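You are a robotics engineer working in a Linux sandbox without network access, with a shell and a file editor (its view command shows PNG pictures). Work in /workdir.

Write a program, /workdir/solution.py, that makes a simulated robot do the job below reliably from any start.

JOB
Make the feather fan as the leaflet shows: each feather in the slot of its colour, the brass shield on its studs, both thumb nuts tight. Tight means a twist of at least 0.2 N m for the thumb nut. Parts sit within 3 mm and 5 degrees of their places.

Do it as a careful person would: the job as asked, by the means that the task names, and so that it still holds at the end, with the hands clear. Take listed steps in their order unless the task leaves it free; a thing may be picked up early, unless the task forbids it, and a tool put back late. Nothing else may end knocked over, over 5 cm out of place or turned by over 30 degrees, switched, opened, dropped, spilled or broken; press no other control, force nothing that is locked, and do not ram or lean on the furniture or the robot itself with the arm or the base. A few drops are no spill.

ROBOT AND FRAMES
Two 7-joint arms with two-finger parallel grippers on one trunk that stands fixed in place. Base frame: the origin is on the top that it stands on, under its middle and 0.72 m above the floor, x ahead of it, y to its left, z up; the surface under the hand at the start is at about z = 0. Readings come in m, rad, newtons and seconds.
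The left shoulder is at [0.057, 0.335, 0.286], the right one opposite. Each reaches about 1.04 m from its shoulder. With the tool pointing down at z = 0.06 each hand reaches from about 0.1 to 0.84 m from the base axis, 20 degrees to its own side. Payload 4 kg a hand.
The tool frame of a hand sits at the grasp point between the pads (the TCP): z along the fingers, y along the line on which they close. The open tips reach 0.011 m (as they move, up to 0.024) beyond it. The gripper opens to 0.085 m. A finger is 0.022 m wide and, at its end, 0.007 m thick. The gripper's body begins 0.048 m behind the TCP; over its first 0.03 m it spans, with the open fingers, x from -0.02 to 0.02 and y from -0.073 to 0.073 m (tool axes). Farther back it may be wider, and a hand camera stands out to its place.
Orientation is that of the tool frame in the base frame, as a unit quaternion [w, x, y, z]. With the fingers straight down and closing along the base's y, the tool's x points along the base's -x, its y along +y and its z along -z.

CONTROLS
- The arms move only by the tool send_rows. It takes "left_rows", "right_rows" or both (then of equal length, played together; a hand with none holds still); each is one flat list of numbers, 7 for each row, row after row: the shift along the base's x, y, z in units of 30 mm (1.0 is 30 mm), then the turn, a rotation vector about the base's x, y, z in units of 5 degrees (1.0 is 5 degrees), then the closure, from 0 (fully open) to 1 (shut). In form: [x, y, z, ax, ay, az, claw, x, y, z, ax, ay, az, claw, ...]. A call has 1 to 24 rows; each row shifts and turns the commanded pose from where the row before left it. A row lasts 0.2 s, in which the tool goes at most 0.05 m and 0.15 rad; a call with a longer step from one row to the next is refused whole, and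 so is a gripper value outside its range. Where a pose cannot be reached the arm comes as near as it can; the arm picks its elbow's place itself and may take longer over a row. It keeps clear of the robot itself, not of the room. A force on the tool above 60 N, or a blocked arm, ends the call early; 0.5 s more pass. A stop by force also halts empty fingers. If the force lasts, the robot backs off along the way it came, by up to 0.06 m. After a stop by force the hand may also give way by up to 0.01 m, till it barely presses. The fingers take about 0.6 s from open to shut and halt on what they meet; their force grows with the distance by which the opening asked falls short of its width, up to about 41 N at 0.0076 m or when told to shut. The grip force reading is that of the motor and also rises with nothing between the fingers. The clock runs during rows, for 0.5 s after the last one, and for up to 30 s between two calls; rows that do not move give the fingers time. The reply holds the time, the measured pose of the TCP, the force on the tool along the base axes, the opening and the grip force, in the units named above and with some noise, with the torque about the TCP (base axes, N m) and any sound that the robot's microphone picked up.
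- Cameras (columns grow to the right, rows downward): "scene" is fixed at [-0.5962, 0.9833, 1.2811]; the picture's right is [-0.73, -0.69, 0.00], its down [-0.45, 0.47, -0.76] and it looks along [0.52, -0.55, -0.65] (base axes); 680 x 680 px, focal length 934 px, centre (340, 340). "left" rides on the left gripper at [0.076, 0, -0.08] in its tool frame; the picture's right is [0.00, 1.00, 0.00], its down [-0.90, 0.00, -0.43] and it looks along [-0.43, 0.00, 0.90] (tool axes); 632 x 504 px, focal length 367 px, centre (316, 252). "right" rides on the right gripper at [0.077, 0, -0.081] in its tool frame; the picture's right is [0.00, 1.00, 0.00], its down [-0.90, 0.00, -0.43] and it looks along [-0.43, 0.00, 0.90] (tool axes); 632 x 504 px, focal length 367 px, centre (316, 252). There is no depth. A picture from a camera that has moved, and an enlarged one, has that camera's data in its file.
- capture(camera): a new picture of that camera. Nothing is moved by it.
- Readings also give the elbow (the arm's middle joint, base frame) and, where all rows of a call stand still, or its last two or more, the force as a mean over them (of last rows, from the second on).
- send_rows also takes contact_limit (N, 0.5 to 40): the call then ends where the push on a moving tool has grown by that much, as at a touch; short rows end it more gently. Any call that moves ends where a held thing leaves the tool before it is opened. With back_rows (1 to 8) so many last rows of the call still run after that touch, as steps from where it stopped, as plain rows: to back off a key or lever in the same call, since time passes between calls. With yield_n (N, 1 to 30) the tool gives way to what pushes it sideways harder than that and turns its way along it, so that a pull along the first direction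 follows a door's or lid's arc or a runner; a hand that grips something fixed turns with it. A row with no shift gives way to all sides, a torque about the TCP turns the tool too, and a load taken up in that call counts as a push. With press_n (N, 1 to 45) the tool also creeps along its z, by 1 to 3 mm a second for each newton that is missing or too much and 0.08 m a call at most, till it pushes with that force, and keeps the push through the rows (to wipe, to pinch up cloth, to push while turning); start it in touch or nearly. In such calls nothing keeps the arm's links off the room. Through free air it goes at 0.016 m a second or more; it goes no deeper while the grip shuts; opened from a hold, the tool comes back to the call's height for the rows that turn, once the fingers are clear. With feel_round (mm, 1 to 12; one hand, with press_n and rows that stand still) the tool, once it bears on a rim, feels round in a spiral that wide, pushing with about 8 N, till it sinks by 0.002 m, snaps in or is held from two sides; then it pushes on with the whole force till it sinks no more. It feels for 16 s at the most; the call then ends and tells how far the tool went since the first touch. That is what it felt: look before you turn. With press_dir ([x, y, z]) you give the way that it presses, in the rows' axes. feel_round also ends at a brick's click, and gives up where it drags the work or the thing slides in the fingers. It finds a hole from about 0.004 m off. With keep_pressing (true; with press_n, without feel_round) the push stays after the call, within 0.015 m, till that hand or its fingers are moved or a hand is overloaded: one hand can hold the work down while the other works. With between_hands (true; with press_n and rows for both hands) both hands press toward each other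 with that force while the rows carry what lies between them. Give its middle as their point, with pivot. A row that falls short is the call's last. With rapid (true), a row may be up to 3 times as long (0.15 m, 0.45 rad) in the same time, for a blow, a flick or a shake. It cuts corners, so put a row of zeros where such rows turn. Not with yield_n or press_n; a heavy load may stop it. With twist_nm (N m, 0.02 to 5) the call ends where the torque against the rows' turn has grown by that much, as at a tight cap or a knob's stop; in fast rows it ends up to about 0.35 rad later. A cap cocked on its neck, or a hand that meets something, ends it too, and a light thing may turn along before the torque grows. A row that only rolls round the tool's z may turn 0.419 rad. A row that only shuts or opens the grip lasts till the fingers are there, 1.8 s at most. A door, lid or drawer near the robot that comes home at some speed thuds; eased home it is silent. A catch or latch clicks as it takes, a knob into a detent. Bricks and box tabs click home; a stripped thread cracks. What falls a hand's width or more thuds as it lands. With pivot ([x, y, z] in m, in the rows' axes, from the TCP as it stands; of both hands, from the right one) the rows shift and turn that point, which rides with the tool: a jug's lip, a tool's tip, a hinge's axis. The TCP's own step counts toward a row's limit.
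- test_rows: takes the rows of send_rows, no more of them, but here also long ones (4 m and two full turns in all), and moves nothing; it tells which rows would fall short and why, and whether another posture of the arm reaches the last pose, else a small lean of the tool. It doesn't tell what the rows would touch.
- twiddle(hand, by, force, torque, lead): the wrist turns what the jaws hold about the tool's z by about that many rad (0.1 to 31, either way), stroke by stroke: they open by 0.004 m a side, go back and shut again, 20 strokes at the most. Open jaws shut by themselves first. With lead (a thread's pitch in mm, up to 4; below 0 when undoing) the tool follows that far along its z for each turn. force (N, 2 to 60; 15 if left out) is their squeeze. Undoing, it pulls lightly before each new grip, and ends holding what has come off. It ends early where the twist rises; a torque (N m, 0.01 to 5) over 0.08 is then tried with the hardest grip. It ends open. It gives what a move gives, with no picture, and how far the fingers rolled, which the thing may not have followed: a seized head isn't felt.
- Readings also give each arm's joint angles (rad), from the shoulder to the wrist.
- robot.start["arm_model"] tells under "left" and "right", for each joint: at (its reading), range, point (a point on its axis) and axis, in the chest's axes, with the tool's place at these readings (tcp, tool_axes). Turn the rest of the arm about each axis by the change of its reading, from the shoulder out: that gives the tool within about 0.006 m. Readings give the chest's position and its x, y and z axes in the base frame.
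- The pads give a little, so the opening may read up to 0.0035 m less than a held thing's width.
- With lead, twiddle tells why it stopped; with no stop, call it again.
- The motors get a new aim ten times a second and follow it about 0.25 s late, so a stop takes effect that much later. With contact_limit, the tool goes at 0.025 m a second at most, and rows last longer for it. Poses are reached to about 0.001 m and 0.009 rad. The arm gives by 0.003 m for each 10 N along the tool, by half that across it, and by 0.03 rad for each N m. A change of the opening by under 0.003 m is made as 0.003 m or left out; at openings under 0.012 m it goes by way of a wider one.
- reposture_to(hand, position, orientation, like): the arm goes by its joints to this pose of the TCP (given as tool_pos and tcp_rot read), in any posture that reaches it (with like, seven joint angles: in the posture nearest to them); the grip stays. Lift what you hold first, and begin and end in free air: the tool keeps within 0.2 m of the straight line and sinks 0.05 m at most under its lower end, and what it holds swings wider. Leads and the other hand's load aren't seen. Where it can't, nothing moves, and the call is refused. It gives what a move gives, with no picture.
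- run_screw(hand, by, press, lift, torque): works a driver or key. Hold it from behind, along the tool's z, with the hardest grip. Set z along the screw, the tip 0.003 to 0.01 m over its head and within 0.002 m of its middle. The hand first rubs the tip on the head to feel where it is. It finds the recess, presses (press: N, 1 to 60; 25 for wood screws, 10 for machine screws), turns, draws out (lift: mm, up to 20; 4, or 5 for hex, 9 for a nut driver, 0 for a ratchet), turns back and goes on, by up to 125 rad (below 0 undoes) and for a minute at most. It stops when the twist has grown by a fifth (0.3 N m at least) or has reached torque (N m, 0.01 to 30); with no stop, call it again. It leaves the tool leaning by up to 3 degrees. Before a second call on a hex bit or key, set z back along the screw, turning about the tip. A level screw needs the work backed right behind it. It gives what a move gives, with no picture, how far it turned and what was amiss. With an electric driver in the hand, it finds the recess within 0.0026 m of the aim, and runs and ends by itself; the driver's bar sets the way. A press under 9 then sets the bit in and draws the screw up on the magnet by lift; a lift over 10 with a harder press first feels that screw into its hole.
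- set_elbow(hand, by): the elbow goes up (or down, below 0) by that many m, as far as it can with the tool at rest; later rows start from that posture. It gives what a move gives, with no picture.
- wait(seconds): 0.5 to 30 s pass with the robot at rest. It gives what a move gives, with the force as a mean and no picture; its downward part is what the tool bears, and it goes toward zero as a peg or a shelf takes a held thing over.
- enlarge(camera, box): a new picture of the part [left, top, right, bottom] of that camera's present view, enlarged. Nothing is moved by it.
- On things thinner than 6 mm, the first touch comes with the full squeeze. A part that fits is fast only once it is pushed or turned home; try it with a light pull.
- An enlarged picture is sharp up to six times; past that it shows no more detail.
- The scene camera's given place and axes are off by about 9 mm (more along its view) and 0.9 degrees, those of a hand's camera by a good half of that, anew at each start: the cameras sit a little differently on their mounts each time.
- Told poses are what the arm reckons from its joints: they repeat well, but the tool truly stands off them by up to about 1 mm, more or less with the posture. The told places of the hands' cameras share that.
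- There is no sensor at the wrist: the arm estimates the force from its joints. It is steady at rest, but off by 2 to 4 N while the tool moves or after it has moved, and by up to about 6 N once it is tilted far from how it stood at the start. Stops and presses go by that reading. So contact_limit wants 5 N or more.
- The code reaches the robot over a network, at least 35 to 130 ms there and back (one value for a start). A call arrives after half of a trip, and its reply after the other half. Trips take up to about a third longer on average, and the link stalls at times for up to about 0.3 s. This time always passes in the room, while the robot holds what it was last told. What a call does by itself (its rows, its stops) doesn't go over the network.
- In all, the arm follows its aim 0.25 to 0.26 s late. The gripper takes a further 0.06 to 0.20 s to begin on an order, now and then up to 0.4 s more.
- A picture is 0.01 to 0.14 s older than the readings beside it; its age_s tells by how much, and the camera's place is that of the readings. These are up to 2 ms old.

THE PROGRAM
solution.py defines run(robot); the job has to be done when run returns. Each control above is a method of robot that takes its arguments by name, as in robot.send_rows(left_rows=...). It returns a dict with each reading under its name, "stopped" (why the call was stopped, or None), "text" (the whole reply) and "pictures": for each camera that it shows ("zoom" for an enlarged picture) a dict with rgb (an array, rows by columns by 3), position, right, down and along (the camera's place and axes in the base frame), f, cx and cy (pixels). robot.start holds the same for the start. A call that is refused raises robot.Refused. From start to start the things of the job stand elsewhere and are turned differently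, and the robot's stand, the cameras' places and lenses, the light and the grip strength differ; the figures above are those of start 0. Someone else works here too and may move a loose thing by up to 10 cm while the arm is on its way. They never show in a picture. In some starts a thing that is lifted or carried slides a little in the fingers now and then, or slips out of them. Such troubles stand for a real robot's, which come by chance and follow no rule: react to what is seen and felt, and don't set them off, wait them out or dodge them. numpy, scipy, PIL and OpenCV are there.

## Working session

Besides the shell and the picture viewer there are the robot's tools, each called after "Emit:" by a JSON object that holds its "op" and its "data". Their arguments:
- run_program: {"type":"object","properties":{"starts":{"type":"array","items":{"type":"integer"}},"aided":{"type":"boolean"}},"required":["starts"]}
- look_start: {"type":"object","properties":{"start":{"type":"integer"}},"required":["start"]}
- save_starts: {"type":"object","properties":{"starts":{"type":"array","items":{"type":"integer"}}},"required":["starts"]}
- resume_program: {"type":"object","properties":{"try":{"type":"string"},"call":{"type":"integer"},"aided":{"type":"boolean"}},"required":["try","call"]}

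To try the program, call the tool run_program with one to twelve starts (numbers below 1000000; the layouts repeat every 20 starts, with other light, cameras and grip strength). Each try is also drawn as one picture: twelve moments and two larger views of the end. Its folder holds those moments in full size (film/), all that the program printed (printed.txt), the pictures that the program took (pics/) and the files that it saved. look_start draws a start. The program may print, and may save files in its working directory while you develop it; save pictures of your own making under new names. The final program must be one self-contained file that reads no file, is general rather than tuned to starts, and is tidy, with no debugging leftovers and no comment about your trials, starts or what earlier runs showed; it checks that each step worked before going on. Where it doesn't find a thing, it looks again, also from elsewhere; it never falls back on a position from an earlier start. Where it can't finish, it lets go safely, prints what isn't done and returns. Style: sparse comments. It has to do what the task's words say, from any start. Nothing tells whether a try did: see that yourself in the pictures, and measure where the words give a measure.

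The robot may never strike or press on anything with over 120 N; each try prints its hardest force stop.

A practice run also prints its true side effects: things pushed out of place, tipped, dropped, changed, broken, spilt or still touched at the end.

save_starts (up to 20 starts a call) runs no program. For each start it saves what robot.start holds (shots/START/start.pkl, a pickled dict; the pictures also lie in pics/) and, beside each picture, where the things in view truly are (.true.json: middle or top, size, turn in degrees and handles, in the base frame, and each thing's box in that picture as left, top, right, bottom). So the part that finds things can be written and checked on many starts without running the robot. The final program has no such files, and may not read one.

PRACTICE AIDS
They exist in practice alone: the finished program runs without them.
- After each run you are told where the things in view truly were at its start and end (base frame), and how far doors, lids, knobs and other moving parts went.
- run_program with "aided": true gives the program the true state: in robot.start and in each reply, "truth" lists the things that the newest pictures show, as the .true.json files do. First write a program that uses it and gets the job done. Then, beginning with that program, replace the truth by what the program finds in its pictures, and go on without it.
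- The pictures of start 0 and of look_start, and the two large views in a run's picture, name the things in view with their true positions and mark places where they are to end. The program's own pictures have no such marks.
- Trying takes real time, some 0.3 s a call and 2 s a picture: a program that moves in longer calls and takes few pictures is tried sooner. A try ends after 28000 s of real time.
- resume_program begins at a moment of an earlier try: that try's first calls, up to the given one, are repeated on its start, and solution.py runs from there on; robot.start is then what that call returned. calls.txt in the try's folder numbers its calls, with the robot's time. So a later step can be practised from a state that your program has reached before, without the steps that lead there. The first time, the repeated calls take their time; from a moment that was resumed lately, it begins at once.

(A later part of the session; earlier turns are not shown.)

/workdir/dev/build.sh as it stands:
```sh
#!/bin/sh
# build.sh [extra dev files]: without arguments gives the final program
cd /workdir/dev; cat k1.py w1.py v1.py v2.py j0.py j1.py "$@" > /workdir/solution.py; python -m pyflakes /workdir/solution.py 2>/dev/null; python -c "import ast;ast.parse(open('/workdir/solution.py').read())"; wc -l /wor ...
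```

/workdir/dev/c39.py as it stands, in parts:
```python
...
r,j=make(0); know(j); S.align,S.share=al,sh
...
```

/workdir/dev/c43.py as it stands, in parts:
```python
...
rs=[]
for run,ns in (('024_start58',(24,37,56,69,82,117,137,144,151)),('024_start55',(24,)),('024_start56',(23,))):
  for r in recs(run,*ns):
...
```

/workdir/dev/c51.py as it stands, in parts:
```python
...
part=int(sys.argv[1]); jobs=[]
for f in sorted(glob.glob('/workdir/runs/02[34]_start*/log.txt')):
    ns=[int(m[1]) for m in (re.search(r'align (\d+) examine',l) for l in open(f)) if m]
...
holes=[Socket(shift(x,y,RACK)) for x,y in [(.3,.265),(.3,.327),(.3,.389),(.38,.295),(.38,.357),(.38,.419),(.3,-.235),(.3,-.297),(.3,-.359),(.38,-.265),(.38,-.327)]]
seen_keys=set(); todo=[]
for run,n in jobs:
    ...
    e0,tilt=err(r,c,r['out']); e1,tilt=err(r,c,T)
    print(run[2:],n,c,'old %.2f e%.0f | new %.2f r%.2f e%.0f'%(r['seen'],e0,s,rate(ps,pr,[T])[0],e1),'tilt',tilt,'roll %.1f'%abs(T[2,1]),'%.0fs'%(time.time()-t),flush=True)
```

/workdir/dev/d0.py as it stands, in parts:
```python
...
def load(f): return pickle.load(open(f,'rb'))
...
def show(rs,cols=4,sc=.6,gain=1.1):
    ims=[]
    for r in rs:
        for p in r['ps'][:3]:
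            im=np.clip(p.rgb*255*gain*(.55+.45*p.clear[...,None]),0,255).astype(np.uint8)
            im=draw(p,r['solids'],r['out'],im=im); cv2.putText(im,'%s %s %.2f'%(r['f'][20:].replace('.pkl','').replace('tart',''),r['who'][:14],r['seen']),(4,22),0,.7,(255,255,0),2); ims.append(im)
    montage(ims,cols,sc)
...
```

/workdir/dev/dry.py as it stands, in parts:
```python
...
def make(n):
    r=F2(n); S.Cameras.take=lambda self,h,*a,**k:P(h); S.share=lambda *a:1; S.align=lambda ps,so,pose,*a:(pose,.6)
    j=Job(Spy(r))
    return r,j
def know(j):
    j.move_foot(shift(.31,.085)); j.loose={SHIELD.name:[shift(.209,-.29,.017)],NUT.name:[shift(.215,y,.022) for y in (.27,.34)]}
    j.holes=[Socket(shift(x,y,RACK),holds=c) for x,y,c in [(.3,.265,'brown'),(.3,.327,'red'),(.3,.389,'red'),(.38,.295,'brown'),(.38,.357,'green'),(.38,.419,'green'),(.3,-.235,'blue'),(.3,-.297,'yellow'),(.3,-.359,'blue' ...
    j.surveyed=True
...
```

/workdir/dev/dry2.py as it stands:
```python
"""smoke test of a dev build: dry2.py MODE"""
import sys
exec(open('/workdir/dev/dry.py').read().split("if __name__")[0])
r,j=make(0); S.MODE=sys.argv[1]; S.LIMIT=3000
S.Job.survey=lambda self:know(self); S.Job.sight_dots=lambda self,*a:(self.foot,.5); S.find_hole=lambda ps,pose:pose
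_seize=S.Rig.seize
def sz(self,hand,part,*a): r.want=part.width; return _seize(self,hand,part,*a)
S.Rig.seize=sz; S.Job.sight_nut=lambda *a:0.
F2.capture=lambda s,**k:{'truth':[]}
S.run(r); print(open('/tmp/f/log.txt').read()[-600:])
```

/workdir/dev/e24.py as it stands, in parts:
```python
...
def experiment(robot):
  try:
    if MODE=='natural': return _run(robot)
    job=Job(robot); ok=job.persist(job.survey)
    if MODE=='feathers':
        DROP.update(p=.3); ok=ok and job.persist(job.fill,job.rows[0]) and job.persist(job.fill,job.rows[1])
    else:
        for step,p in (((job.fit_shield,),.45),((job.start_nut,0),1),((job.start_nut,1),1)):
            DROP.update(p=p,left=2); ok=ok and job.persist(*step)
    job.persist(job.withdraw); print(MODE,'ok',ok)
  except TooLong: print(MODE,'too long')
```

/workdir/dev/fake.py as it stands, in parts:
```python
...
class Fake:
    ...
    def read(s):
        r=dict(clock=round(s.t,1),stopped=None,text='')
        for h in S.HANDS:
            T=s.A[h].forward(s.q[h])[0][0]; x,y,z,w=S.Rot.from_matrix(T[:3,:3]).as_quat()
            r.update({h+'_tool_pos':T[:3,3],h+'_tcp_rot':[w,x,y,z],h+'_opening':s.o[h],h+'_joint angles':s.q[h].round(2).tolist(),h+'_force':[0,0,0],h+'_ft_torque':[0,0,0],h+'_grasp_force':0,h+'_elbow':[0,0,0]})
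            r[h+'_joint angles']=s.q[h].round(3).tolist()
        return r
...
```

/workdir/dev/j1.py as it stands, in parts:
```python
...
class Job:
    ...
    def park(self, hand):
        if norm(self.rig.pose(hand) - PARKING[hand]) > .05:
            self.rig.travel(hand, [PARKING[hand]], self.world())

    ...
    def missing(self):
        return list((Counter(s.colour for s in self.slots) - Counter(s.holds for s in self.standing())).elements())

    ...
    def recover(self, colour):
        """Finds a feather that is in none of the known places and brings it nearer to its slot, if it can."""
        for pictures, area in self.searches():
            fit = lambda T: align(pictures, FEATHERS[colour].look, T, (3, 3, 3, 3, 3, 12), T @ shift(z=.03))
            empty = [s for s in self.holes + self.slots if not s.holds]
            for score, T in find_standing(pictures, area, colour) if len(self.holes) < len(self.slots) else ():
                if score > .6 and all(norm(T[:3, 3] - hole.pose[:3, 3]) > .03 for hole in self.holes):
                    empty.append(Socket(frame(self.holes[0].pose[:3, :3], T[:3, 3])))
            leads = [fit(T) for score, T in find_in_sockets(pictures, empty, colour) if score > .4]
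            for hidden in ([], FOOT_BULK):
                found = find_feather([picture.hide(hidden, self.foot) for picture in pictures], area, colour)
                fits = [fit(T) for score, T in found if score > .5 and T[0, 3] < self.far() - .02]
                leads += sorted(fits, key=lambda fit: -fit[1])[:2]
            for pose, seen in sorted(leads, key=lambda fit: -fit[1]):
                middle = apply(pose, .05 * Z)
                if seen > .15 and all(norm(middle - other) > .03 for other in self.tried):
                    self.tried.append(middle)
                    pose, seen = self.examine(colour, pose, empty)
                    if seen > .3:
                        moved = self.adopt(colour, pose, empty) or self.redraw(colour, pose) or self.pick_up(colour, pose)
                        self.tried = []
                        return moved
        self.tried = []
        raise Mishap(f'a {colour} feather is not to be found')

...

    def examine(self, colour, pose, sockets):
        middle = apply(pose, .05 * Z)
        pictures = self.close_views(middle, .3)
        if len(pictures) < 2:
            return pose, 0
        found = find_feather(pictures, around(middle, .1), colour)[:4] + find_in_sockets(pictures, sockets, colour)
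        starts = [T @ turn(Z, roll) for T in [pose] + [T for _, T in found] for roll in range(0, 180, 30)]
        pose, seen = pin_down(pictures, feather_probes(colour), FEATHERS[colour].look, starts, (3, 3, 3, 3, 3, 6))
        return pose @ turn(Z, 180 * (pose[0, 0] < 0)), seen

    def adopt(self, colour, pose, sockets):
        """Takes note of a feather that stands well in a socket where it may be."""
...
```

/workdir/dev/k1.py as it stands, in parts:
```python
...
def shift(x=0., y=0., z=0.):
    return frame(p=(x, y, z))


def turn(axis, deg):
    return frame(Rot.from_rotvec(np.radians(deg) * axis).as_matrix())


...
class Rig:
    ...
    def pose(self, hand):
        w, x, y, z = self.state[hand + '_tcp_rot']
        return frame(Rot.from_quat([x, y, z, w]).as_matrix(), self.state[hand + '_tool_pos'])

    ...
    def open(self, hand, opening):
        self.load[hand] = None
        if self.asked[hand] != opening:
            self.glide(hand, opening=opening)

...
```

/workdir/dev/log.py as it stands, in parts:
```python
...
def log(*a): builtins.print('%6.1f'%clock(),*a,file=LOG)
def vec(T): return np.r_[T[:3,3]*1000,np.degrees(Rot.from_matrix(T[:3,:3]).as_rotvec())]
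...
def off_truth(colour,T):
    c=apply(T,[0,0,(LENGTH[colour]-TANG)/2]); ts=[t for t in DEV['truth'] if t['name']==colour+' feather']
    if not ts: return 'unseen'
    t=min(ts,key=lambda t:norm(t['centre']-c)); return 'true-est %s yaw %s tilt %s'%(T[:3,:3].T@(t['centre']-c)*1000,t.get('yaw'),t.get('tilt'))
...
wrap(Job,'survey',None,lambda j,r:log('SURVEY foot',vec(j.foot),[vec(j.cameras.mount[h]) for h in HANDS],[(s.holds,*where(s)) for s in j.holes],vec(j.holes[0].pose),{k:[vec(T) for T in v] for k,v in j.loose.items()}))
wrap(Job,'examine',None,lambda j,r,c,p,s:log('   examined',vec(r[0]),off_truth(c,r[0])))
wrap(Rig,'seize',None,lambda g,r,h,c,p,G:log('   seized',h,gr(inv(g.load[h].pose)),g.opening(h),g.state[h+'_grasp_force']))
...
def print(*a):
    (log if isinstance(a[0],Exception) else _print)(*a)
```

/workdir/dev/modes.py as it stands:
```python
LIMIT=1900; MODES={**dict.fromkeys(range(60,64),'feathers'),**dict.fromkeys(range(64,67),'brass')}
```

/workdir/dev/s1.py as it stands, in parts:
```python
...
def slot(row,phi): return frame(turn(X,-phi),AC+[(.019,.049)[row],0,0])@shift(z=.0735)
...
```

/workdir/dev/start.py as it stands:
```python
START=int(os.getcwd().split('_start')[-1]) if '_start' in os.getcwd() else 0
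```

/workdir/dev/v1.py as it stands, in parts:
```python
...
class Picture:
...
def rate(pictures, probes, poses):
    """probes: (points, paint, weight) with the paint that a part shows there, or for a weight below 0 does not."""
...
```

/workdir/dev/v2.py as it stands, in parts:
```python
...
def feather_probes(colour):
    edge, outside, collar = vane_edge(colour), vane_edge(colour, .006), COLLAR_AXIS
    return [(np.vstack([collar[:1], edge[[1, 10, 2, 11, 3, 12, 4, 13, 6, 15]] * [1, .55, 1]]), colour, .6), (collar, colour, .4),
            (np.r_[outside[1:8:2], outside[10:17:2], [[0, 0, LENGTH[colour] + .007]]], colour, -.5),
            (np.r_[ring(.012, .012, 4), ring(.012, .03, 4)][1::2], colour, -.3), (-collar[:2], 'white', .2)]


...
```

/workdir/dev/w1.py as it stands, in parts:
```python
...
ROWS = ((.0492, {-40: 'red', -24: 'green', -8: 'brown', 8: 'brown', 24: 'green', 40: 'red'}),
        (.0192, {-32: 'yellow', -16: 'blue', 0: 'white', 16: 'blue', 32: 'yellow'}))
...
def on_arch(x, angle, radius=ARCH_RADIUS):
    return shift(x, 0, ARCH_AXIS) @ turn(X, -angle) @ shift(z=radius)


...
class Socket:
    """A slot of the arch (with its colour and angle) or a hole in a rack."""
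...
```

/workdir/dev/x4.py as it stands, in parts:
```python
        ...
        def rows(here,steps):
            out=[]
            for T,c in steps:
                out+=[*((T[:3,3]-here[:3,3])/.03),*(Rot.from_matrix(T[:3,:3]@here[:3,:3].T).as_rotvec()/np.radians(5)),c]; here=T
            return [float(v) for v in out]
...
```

View /workdir/pics/m.png

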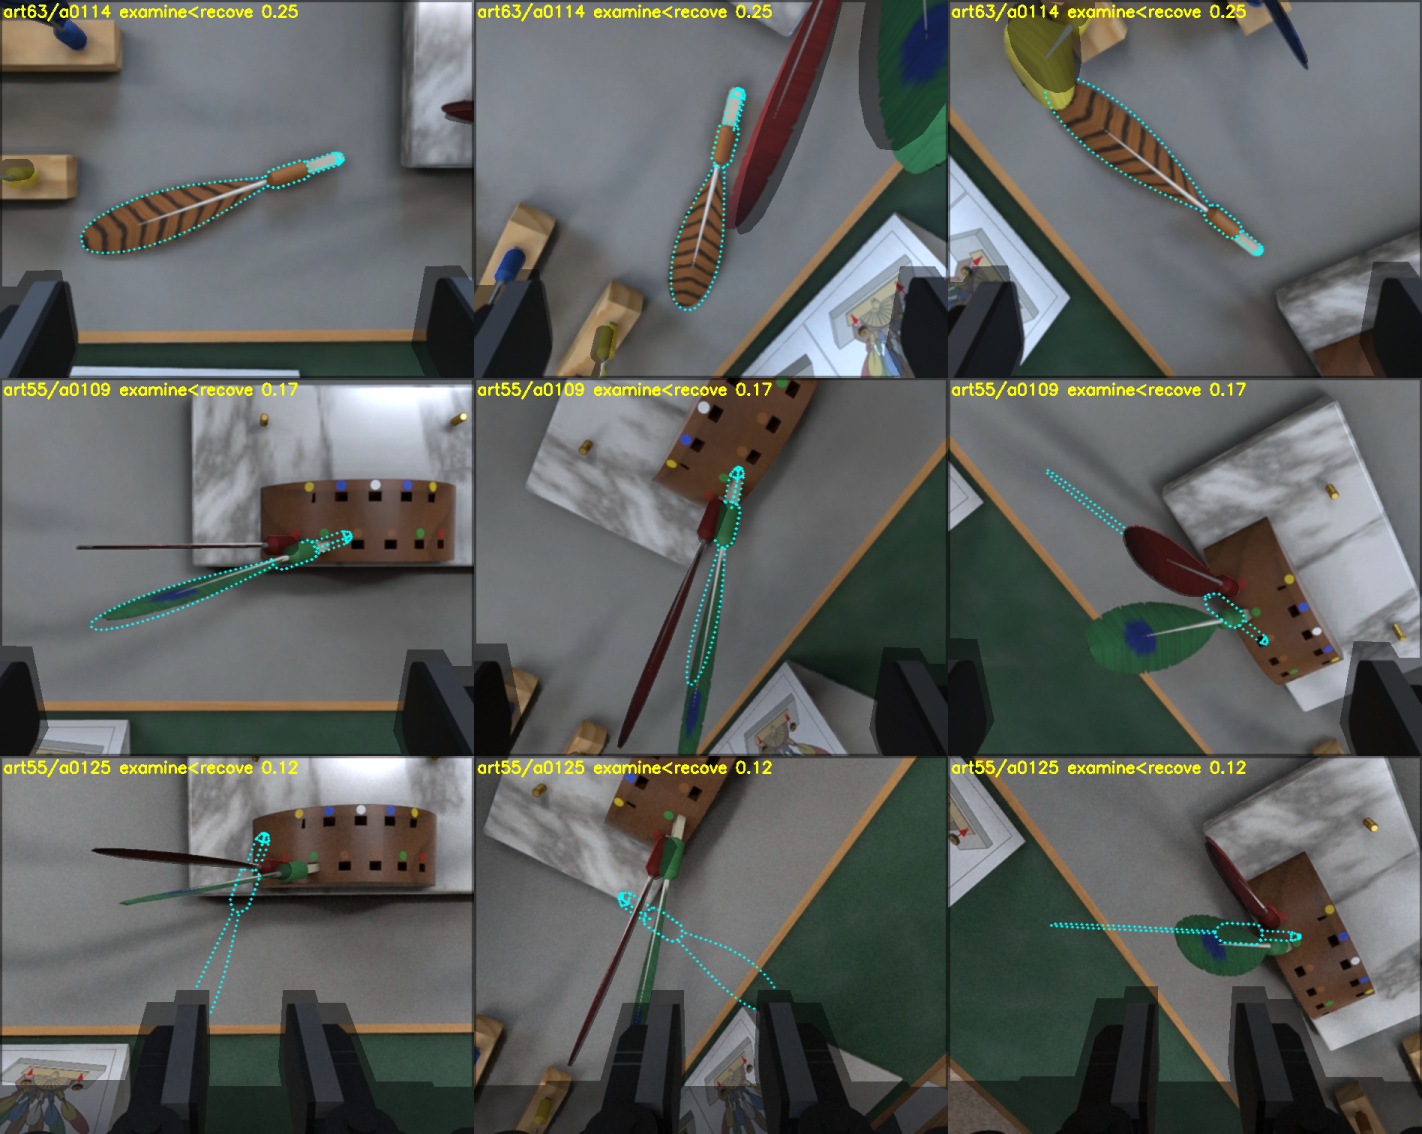

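```bash
cd /workdir/dev; python - <<'E'
s=open('c51.py').read()
s=s.replace("seen_keys=set()","holes+=[Socket(shift(.31,.085)@on_arch(x,a),c,a) for x,row in ROWS for a,c in row.items() if a!=-40]\nseen_keys=set()")
s=s.replace("02[34]_start*","024_start55")
s=s.replace("    print(run","    r['out']=T; r['seen']=s; shown.append(r)\n    print(run").replace("todo=[]","todo=[]; shown=[]")
s+="if part==0: show(shown[:4],3,.6,1.2)\n"
open('c52.py','w').write(s)
E
(timeout 550 python c52.py 0 > /tmp/b0.txt 2>&1 &  timeout 550 python c52.py 1 > /tmp/b1.txt 2>&1; wait); cat /tmp/b0.txt /tmp/b1.txt | sort; cat c39.py c37.py
```

```text
4_start55 108 green old 0.19 e111 | new 0.19 r0.65 e5 tilt 40 roll 0.4 9s
4_start55 109 green old 0.39 e55 | new 0.39 r0.82 e2 tilt 40 roll 0.6 10s
4_start55 110 green old 0.40 e52 | new 0.40 r0.84 e1 tilt 40 roll 0.6 10s
4_start55 124 green old 0.37 e68 | new 0.37 r0.86 e1 tilt 40 roll 0.6 9s
4_start55 125 green old 0.37 e63 | new 0.37 r0.70 e1 tilt 40 roll 0.6 11s
4_start55 126 green old 0.31 e61 | new 0.31 r0.70 e3 tilt 40 roll 0.6 11s
4_start55 47 green old 0.38 e83 | new 0.38 r0.71 e2 tilt 40 roll 0.6 10s
4_start55 48 green old 0.17 e225 | new 0.17 r0.01 e341 tilt 40 roll 0.1 6s
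4_start55 49 green old 0.40 e53 | new 0.40 r0.80 e2 tilt 40 roll 0.6 10s
4_start55 65 green old 0.37 e68 | new 0.37 r0.71 e1 tilt 40 roll 0.6 10s
4_start55 90 green old 0.13 e217 | new 0.13 r0.03 e328 tilt 40 roll 0.2 6s
4_start55 95 green old 0.19 e107 | new 0.19 r0.73 e15 tilt 40 roll 0.2 11s
exec(open('/workdir/dev/dry.py').read().split("if __name__")[0])
import pickle,cv2
al,sh=S.align,S.share
r,j=make(0); know(j); S.align,S.share=al,sh
def pics(run,n):
    ps=[]
    for d in pickle.load(open('/workdir/runs/%s/a%04d.pkl'%(run,n),'rb'))['ps']:
        p=Picture.__new__(Picture); p.rgb=np.float32(cv2.imdecode(d['jpg'],1))/220; p.clear=cv2.imdecode(d['clear'],0); p.maps={}
        for k in ('pose','told','f','centre','hand'): setattr(p,k,d[k])
        ps.append(p)
    return ps
j.holes[4].holds=None
j.searches=lambda:[(pics('023_start46',28),np.array([[.1,-.4],[.53,.5]]))]
j.views=lambda *a:iter(pics('023_start46',29))
j.pick_up=lambda c,T:print(c,S.vec(T)) or True
print(j.recover('green'),j.tried)
j.loose['shield']=[]; j.seek(SHIELD,pics('023_start52',23),np.array([[.1,-.4],[.53,.5]])); print(S.vec(j.loose['shield'][0]))
exec(open('/workdir/dev/dry.py').read().split("if __name__")[0])
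import pickle,re
P.pose=np.eye(4)
def fresh(nlong=0,nshort=0):
    r,j=make(0); know(j); j.park('left'); j.park('right')
    for s in j.rows[0][:nlong]+j.rows[1][:nshort]:
        h=[h for h in j.holes if h.holds==s.colour][-1]; s.holds,h.holds=h.holds,None
    return r,j
S.Job.follow_foot=lambda s:None; S.find_hole=lambda ps,pose:pose
def rv(v): return nudge(np.r_[np.array(v[:3])/1000,np.radians(v[3:])])
def lost(j,c): h=[h for h in j.holes if h.holds==c][0]; h.holds=None
def flat_after(T):
    yaw=np.degrees(np.arctan2(T[1,2],T[0,2])); return shift(*T[:2,3],.015)@turn(Z,yaw)@turn(Y,92)
which=sys.argv[1]
if which=='lay':
  for colour,hand,g,w in (('green','left',feather_grasp(195,30),.0029),('red','left',feather_grasp(-105,42),.0117),('white','right',low_grasp(15,90),.0117),('green','right',low_grasp(75,60),.0117)):
    r,j=fresh(2) if colour!='white' else fresh(6,2); lost(j,colour); t=time.time()
    j.go(hand,[shift(.3,.05*SIDE[hand],.25)@pointing(0,20)]); r.want=r.o[hand]=w; j.rig.asked[hand]=0; j.rig.state=r.read()
    L=j.rig.load[hand]=Load(FEATHERS[colour],inv(g),w); L.shelved=True
    j.set_down(hand,L); T=j.held(hand); print(colour,hand,'laid',S.vec(T),'axis',T[:3,2]*10,'roll',T[2,1],round(time.time()-t))
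    j.rig.load[hand]=None; j.let_go(); r.want=.0117; t=time.time()
    j.pick_up(colour,flat_after(T)); print('   missing',j.missing(),round(time.time()-t))
if which=='drag':
    r,j=fresh(6,1); lost(j,'blue'); t=time.time(); T=rv([354.2,374.1,16.5,-77.7,30.3,27.5]); r.want=.0117
    print(j.pick_up('blue',T),j.last_place,j.missing(),round(time.time()-t))
    T[:2,3]+=j.last_place[:2]-apply(T,.0145*Z)[:2]; print(j.pick_up('blue',T),j.last_place,j.missing(),round(time.time()-t))
    r,j=fresh(0); lost(j,'red'); t=time.time(); T=rv([341.7,336.1,15.4,64.1,66.5,-87.2])
    j.recover=lambda c:j.pick_up(c,T if not j.hand or 1 else T)
    print(j.persist(j.fill,j.rows[0]),j.missing(),[s.holds for s in j.rows[0]],round(time.time()-t))
if which=='brass':
    for v in ([256.3,-36.8,31.8,16.5,-.2,-4.9],[262.9,7.4,44.5,18,1.5,-11.9],[221.4,22.2,19.2,.5,-28,0],[215,-280,17,0,0,12],[205,-300,17,0,0,-10]):
        r,j=fresh(6,5); j.loose['shield']=[rv(v)]; r.want=.018; t=time.time(); S.DEV['job']=j
        for k in range(3):
            try: j.fit_shield(); print(v,'ok',k,round(time.time()-t)); break
            except Mishap as e:
                print('  ',e)
                if not j.hand or not j.rig.load[j.hand]: break
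                h=j.hand; L=j.rig.load[h]; j.set_down(h,L); T=j.held(h); j.rig.load[h]=None; j.let_go(); j.loose['shield']=[T]; print('   laid',S.vec(T))
    for v in ([267,51,47],[260,224,22],[230,60,22],[300,-50,22],[295,110,47],[330,340,22]):
        r,j=fresh(6,5); j.loose['shield']=[]; j.fitted.append((SHIELD,SHIELD_SEAT)); j.loose['thumb nut']=[rv(v+[0,0,0])]; r.want=.0254; j.sight_nut=lambda *a:0.; t=time.time()
        try: j.start_nut(1); print(v,'ok',round(time.time()-t))
        except Mishap as e: print(v,e)

if which=='map':
    for nl,ns in ((2,0),(6,2)):
        r,j=fresh(nl,ns); world=j.world(); part=FEATHERS['white' if ns else 'green']
        for yaw in range(90,271,30):
            o=[]
            for x in (.25,.29,.33,.37):
                o.append(' '.join(''.join(h[0] if all(j.grade(h,approach(shift(x,y,BOARD)@turn(Z,yaw)@T),.018,world)>.6 for T in part.retakes) else '.' for h in HANDS) for y in (-.16,-.13,-.1,-.07,.25,.3,.35)))
            print(nl,ns,yaw,' | '.join(o))
```

```bash
cd /workdir/dev; python - <<'E'
s=open('j1.py').read()
old=s[s.index("                    pose, seen = self.examine(colour, pose, empty)"):s.index("                        moved = self.adopt(")]
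s=s.replace(old,"""                    pose = self.examine(colour, pose, empty)
                    if pose is not None:
""")
s=s.replace("""        if len(pictures) < 2:
            return pose, 0
""","""        if len(pictures) < 2:
            return None
""")
s=s.replace("""        return pose @ turn(Z, 180 * (pose[0, 0] < 0)), seen
""","""        # Marble and paper can pass for a white feather.
        sure = seen + rate(pictures, feather_probes(colour), [pose])[0] / 4 > (.6 if colour == 'white' else .43)
        return pose @ turn(Z, 180 * (pose[0, 0] < 0)) if sure else None
""")
s=s.replace("    def examine(self, colour, pose, sockets):\n","    def examine(self, colour, pose, sockets):\n        \"\"\"The feather's pose from close by, or None if what was seen is no such feather.\"\"\"\n")
open('j1.py','w').write(s)
s=open('log.py').read()
s=s.replace("log('   examined',vec(r[0]),off_truth(c,r[0]))","log('   examined',None if r is None else (vec(r),off_truth(c,r)))")
open('log.py','w').write(s)
E
./build.sh log.py start.py modes.py e24.py
cat > c53.py <<'E'
exec(open('/workdir/dev/dry.py').read().split("if __name__")[0])
import pickle,cv2
al,sh=S.align,S.share
r,j=make(0); know(j); fa,fs=S.align,S.share; S.align,S.share=al,sh
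def pics(run,n):
    ps=[]
    for d in pickle.load(open('/workdir/runs/%s/a%04d.pkl'%(run,n),'rb'))['ps']:
        p=Picture.__new__(Picture); p.rgb=np.float32(cv2.imdecode(d['jpg'],1))/220; p.clear=cv2.imdecode(d['clear'],0); p.maps={}
        for k in ('pose','told','f','centre','hand'): setattr(p,k,d[k])
        ps.append(p)
    return ps
j.park('left'); j.park('right')
j.holes[4].holds=None; j.holes[2].holds=None; j.rows[0][0].holds='red'; j.bound_for=j.rows[0][1]
j.searches=lambda:[(pics('024_start55',32),np.array([[.1,-.4],[.53,.5]]))]
j.close_views=lambda *a:pics('024_start55',110)
ex=j.examine
def ex2(*a):
    T=ex(*a)
    if T is not None: S.align,S.share=fa,fs; S.find_hole=lambda ps,pose:pose
    return T
j.examine=ex2
t=time.time(); print(j.recover('green'),j.tried,j.missing(),[s.holds for s in j.rows[0]],time.time()-t)
E
python c53.py; cut -c1-170 /tmp/f/log.txt | tail -30
```

```text
1819 /workdir/solution.py
True [] [] ['red', 'green', None, None, None, None] 15.48402214050293
  20.1 # recover call 2 real 0
  20.1    search find_in_sockets<recover green [('0.71', 360, 54, 69)]
  20.1    align 1 recover 0.23 [ 3.4  1.   1.7 -0.   2.3 13.5]
  20.1    search find_feather<recover green [('0.70', 433, 51, 4), ('0.68', 399, 55, 34), ('0.67', 402, 47, 36), ('0.66', 407, 46, 23), ('0.66', 387, 75, -18), ('0.64', 4
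  20.1    align 2 recover 0.19 [ 0.6 -1.5 -0.   0.2 -0.4 -1.1]
  20.1    align 3 recover 0.16 [ 0.2  1.7 -0.  -0.9 -0.6  0.5]
  20.1    align 4 recover 0.21 [-2.   0.  -0.1 -0.5 -0.2 -4.6]
  20.1    align 5 recover 0.16 [ 0.9 -0.7  0.   0.6  0.3 -2.2]
  20.1    align 6 recover 0.26 [-1.2  1.   0.4 -0.9  1.2 -3.8]
  20.1    align 7 recover 0.21 [-2.3  0.3  0.1  0.4  1.6  1.3]
  20.1    search find_feather<recover green [('0.72', 440, 51, -9), ('0.67', 393, 54, 40), ('0.63', 394, 5, 5), ('0.62', 386, 59, 39), ('0.62', 397, 75, -1), ('0.60', 390
  20.1    align 8 recover 0.22 [ 0.4 -1.1 -0.2  1.2 -0.1 -2.6]
  20.1    align 9 recover 0.29 [ 2.   1.7 -0.4 -2.9  0.8  3.4]
  20.1    align 10 recover 0.17 [ 0.9 -0.5 -0.  -0.1  1.1 -1.1]
  20.1    align 11 recover 0.19 [-2.  -0.8  0.3  0.2  0.3 -3.9]
  20.1    align 12 recover 0.17 [-1.9 -0.6  0.3 -1.2 -0.1  2. ]
  20.1    align 13 recover 0.20 [ 1.1 -0.2 -0.3 -1.9  3.4 -4.7]
  20.1    search find_feather<examine green [('0.68', 379, 1, 42), ('0.64', 368, 26, 51), ('0.61', 359, 48, 94), ('0.61', 361, 46, 66), ('0.59', 365, 31, 67), ('0.58', 36
  20.1    search find_in_sockets<examine green [('0.81', 359, 49, 82)]
  20.1    align 14 examine<ex2 0.40 [359.9  46.9  82.5  38.7   9.3   4.1]
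  20.1    examined (array([359.9,  46.9,  82.5,  38.7,   9.3,   4.1]), 'unseen')
  20.1    adopt False
  20.1 # redraw call 2 real 14
  20.1 ## green 0 -> -24 left (-105, 42) call 2 real 15
  28.7    seized left (-105, 42) 0.0117 0
  31.9    route left 1 0.04 m 0.4 rad x 0.37-0.39 z<0.19 q6 1.3 1.0
  35.3    held unseen o 0.0117
  40.3    IN u=-3.0
  44.3    released 0.02
  44.3    DONE unseen
```

```bash
cd /workdir/dev; (timeout 560 python c37.py lay > /tmp/a0.txt 2>&1 & timeout 560 python c37.py drag > /tmp/a1.txt 2>&1; wait); cat /tmp/a0.txt /tmp/a1.txt | cut -c1-200
```

```text
green left laid [ 384.8 -154.7   18.3  -45.7  -59.6   12.8] axis [-8.4  4.8  2.6] roll -0.6825971653279144 6
   missing [] 13
red left laid [ 329.6 -135.    22.5   19.6  -73.1  -25.6] axis [-9.7  0.   2.6] roll 0.48284201121735537 1
   missing [] 20
white right laid [ 430.  -135.2   18.4 -109.6    0.   142.8] axis [-9.7  0.   2.6] roll 0.00025592047755247654 1
   missing [] 11
green right laid [ 290.  -135.4   18.9  -93.9  -25.1  122.4] axis [-9.7  0.   2.6] roll -0.4828108209507837 2
   missing [] 11
True [0.3 0.4 0. ] ['blue'] 2
True [ 0.3 -0.1  0. ] ['blue'] 11
True [] ['red', 'green', 'brown', 'brown', 'green', 'red'] 21
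```

```bash
cd /workdir/dev; python - <<'E'
s=open('e24.py').read()
s=s.replace("    else:\n        for step,p in","    else:\n        for slot in job.slots: slot.holds=slot.colour\n        for step,p in")
open('e24.py','w').write(s)
E
echo "LIMIT=1900; MODES={**dict.fromkeys(range(73,79),'feathers')}" > modes.py; ./build.sh log.py start.py modes.py e24.py; time python dry2.py natural | tail -5 | cut -c1-200; grep -c "##" /tmp/f/log.txt; grep -i "mishap\|Trace" /tmp/f/log.txt | head
```

```text
1820 /workdir/solution.py
1058.4 END 16 blue unseen
1058.4 END 32 yellow unseen
1058.4 END []
1058.4 real 66

15
real	1m7.077s
user	1m6.417s
sys	0m0.430s
```

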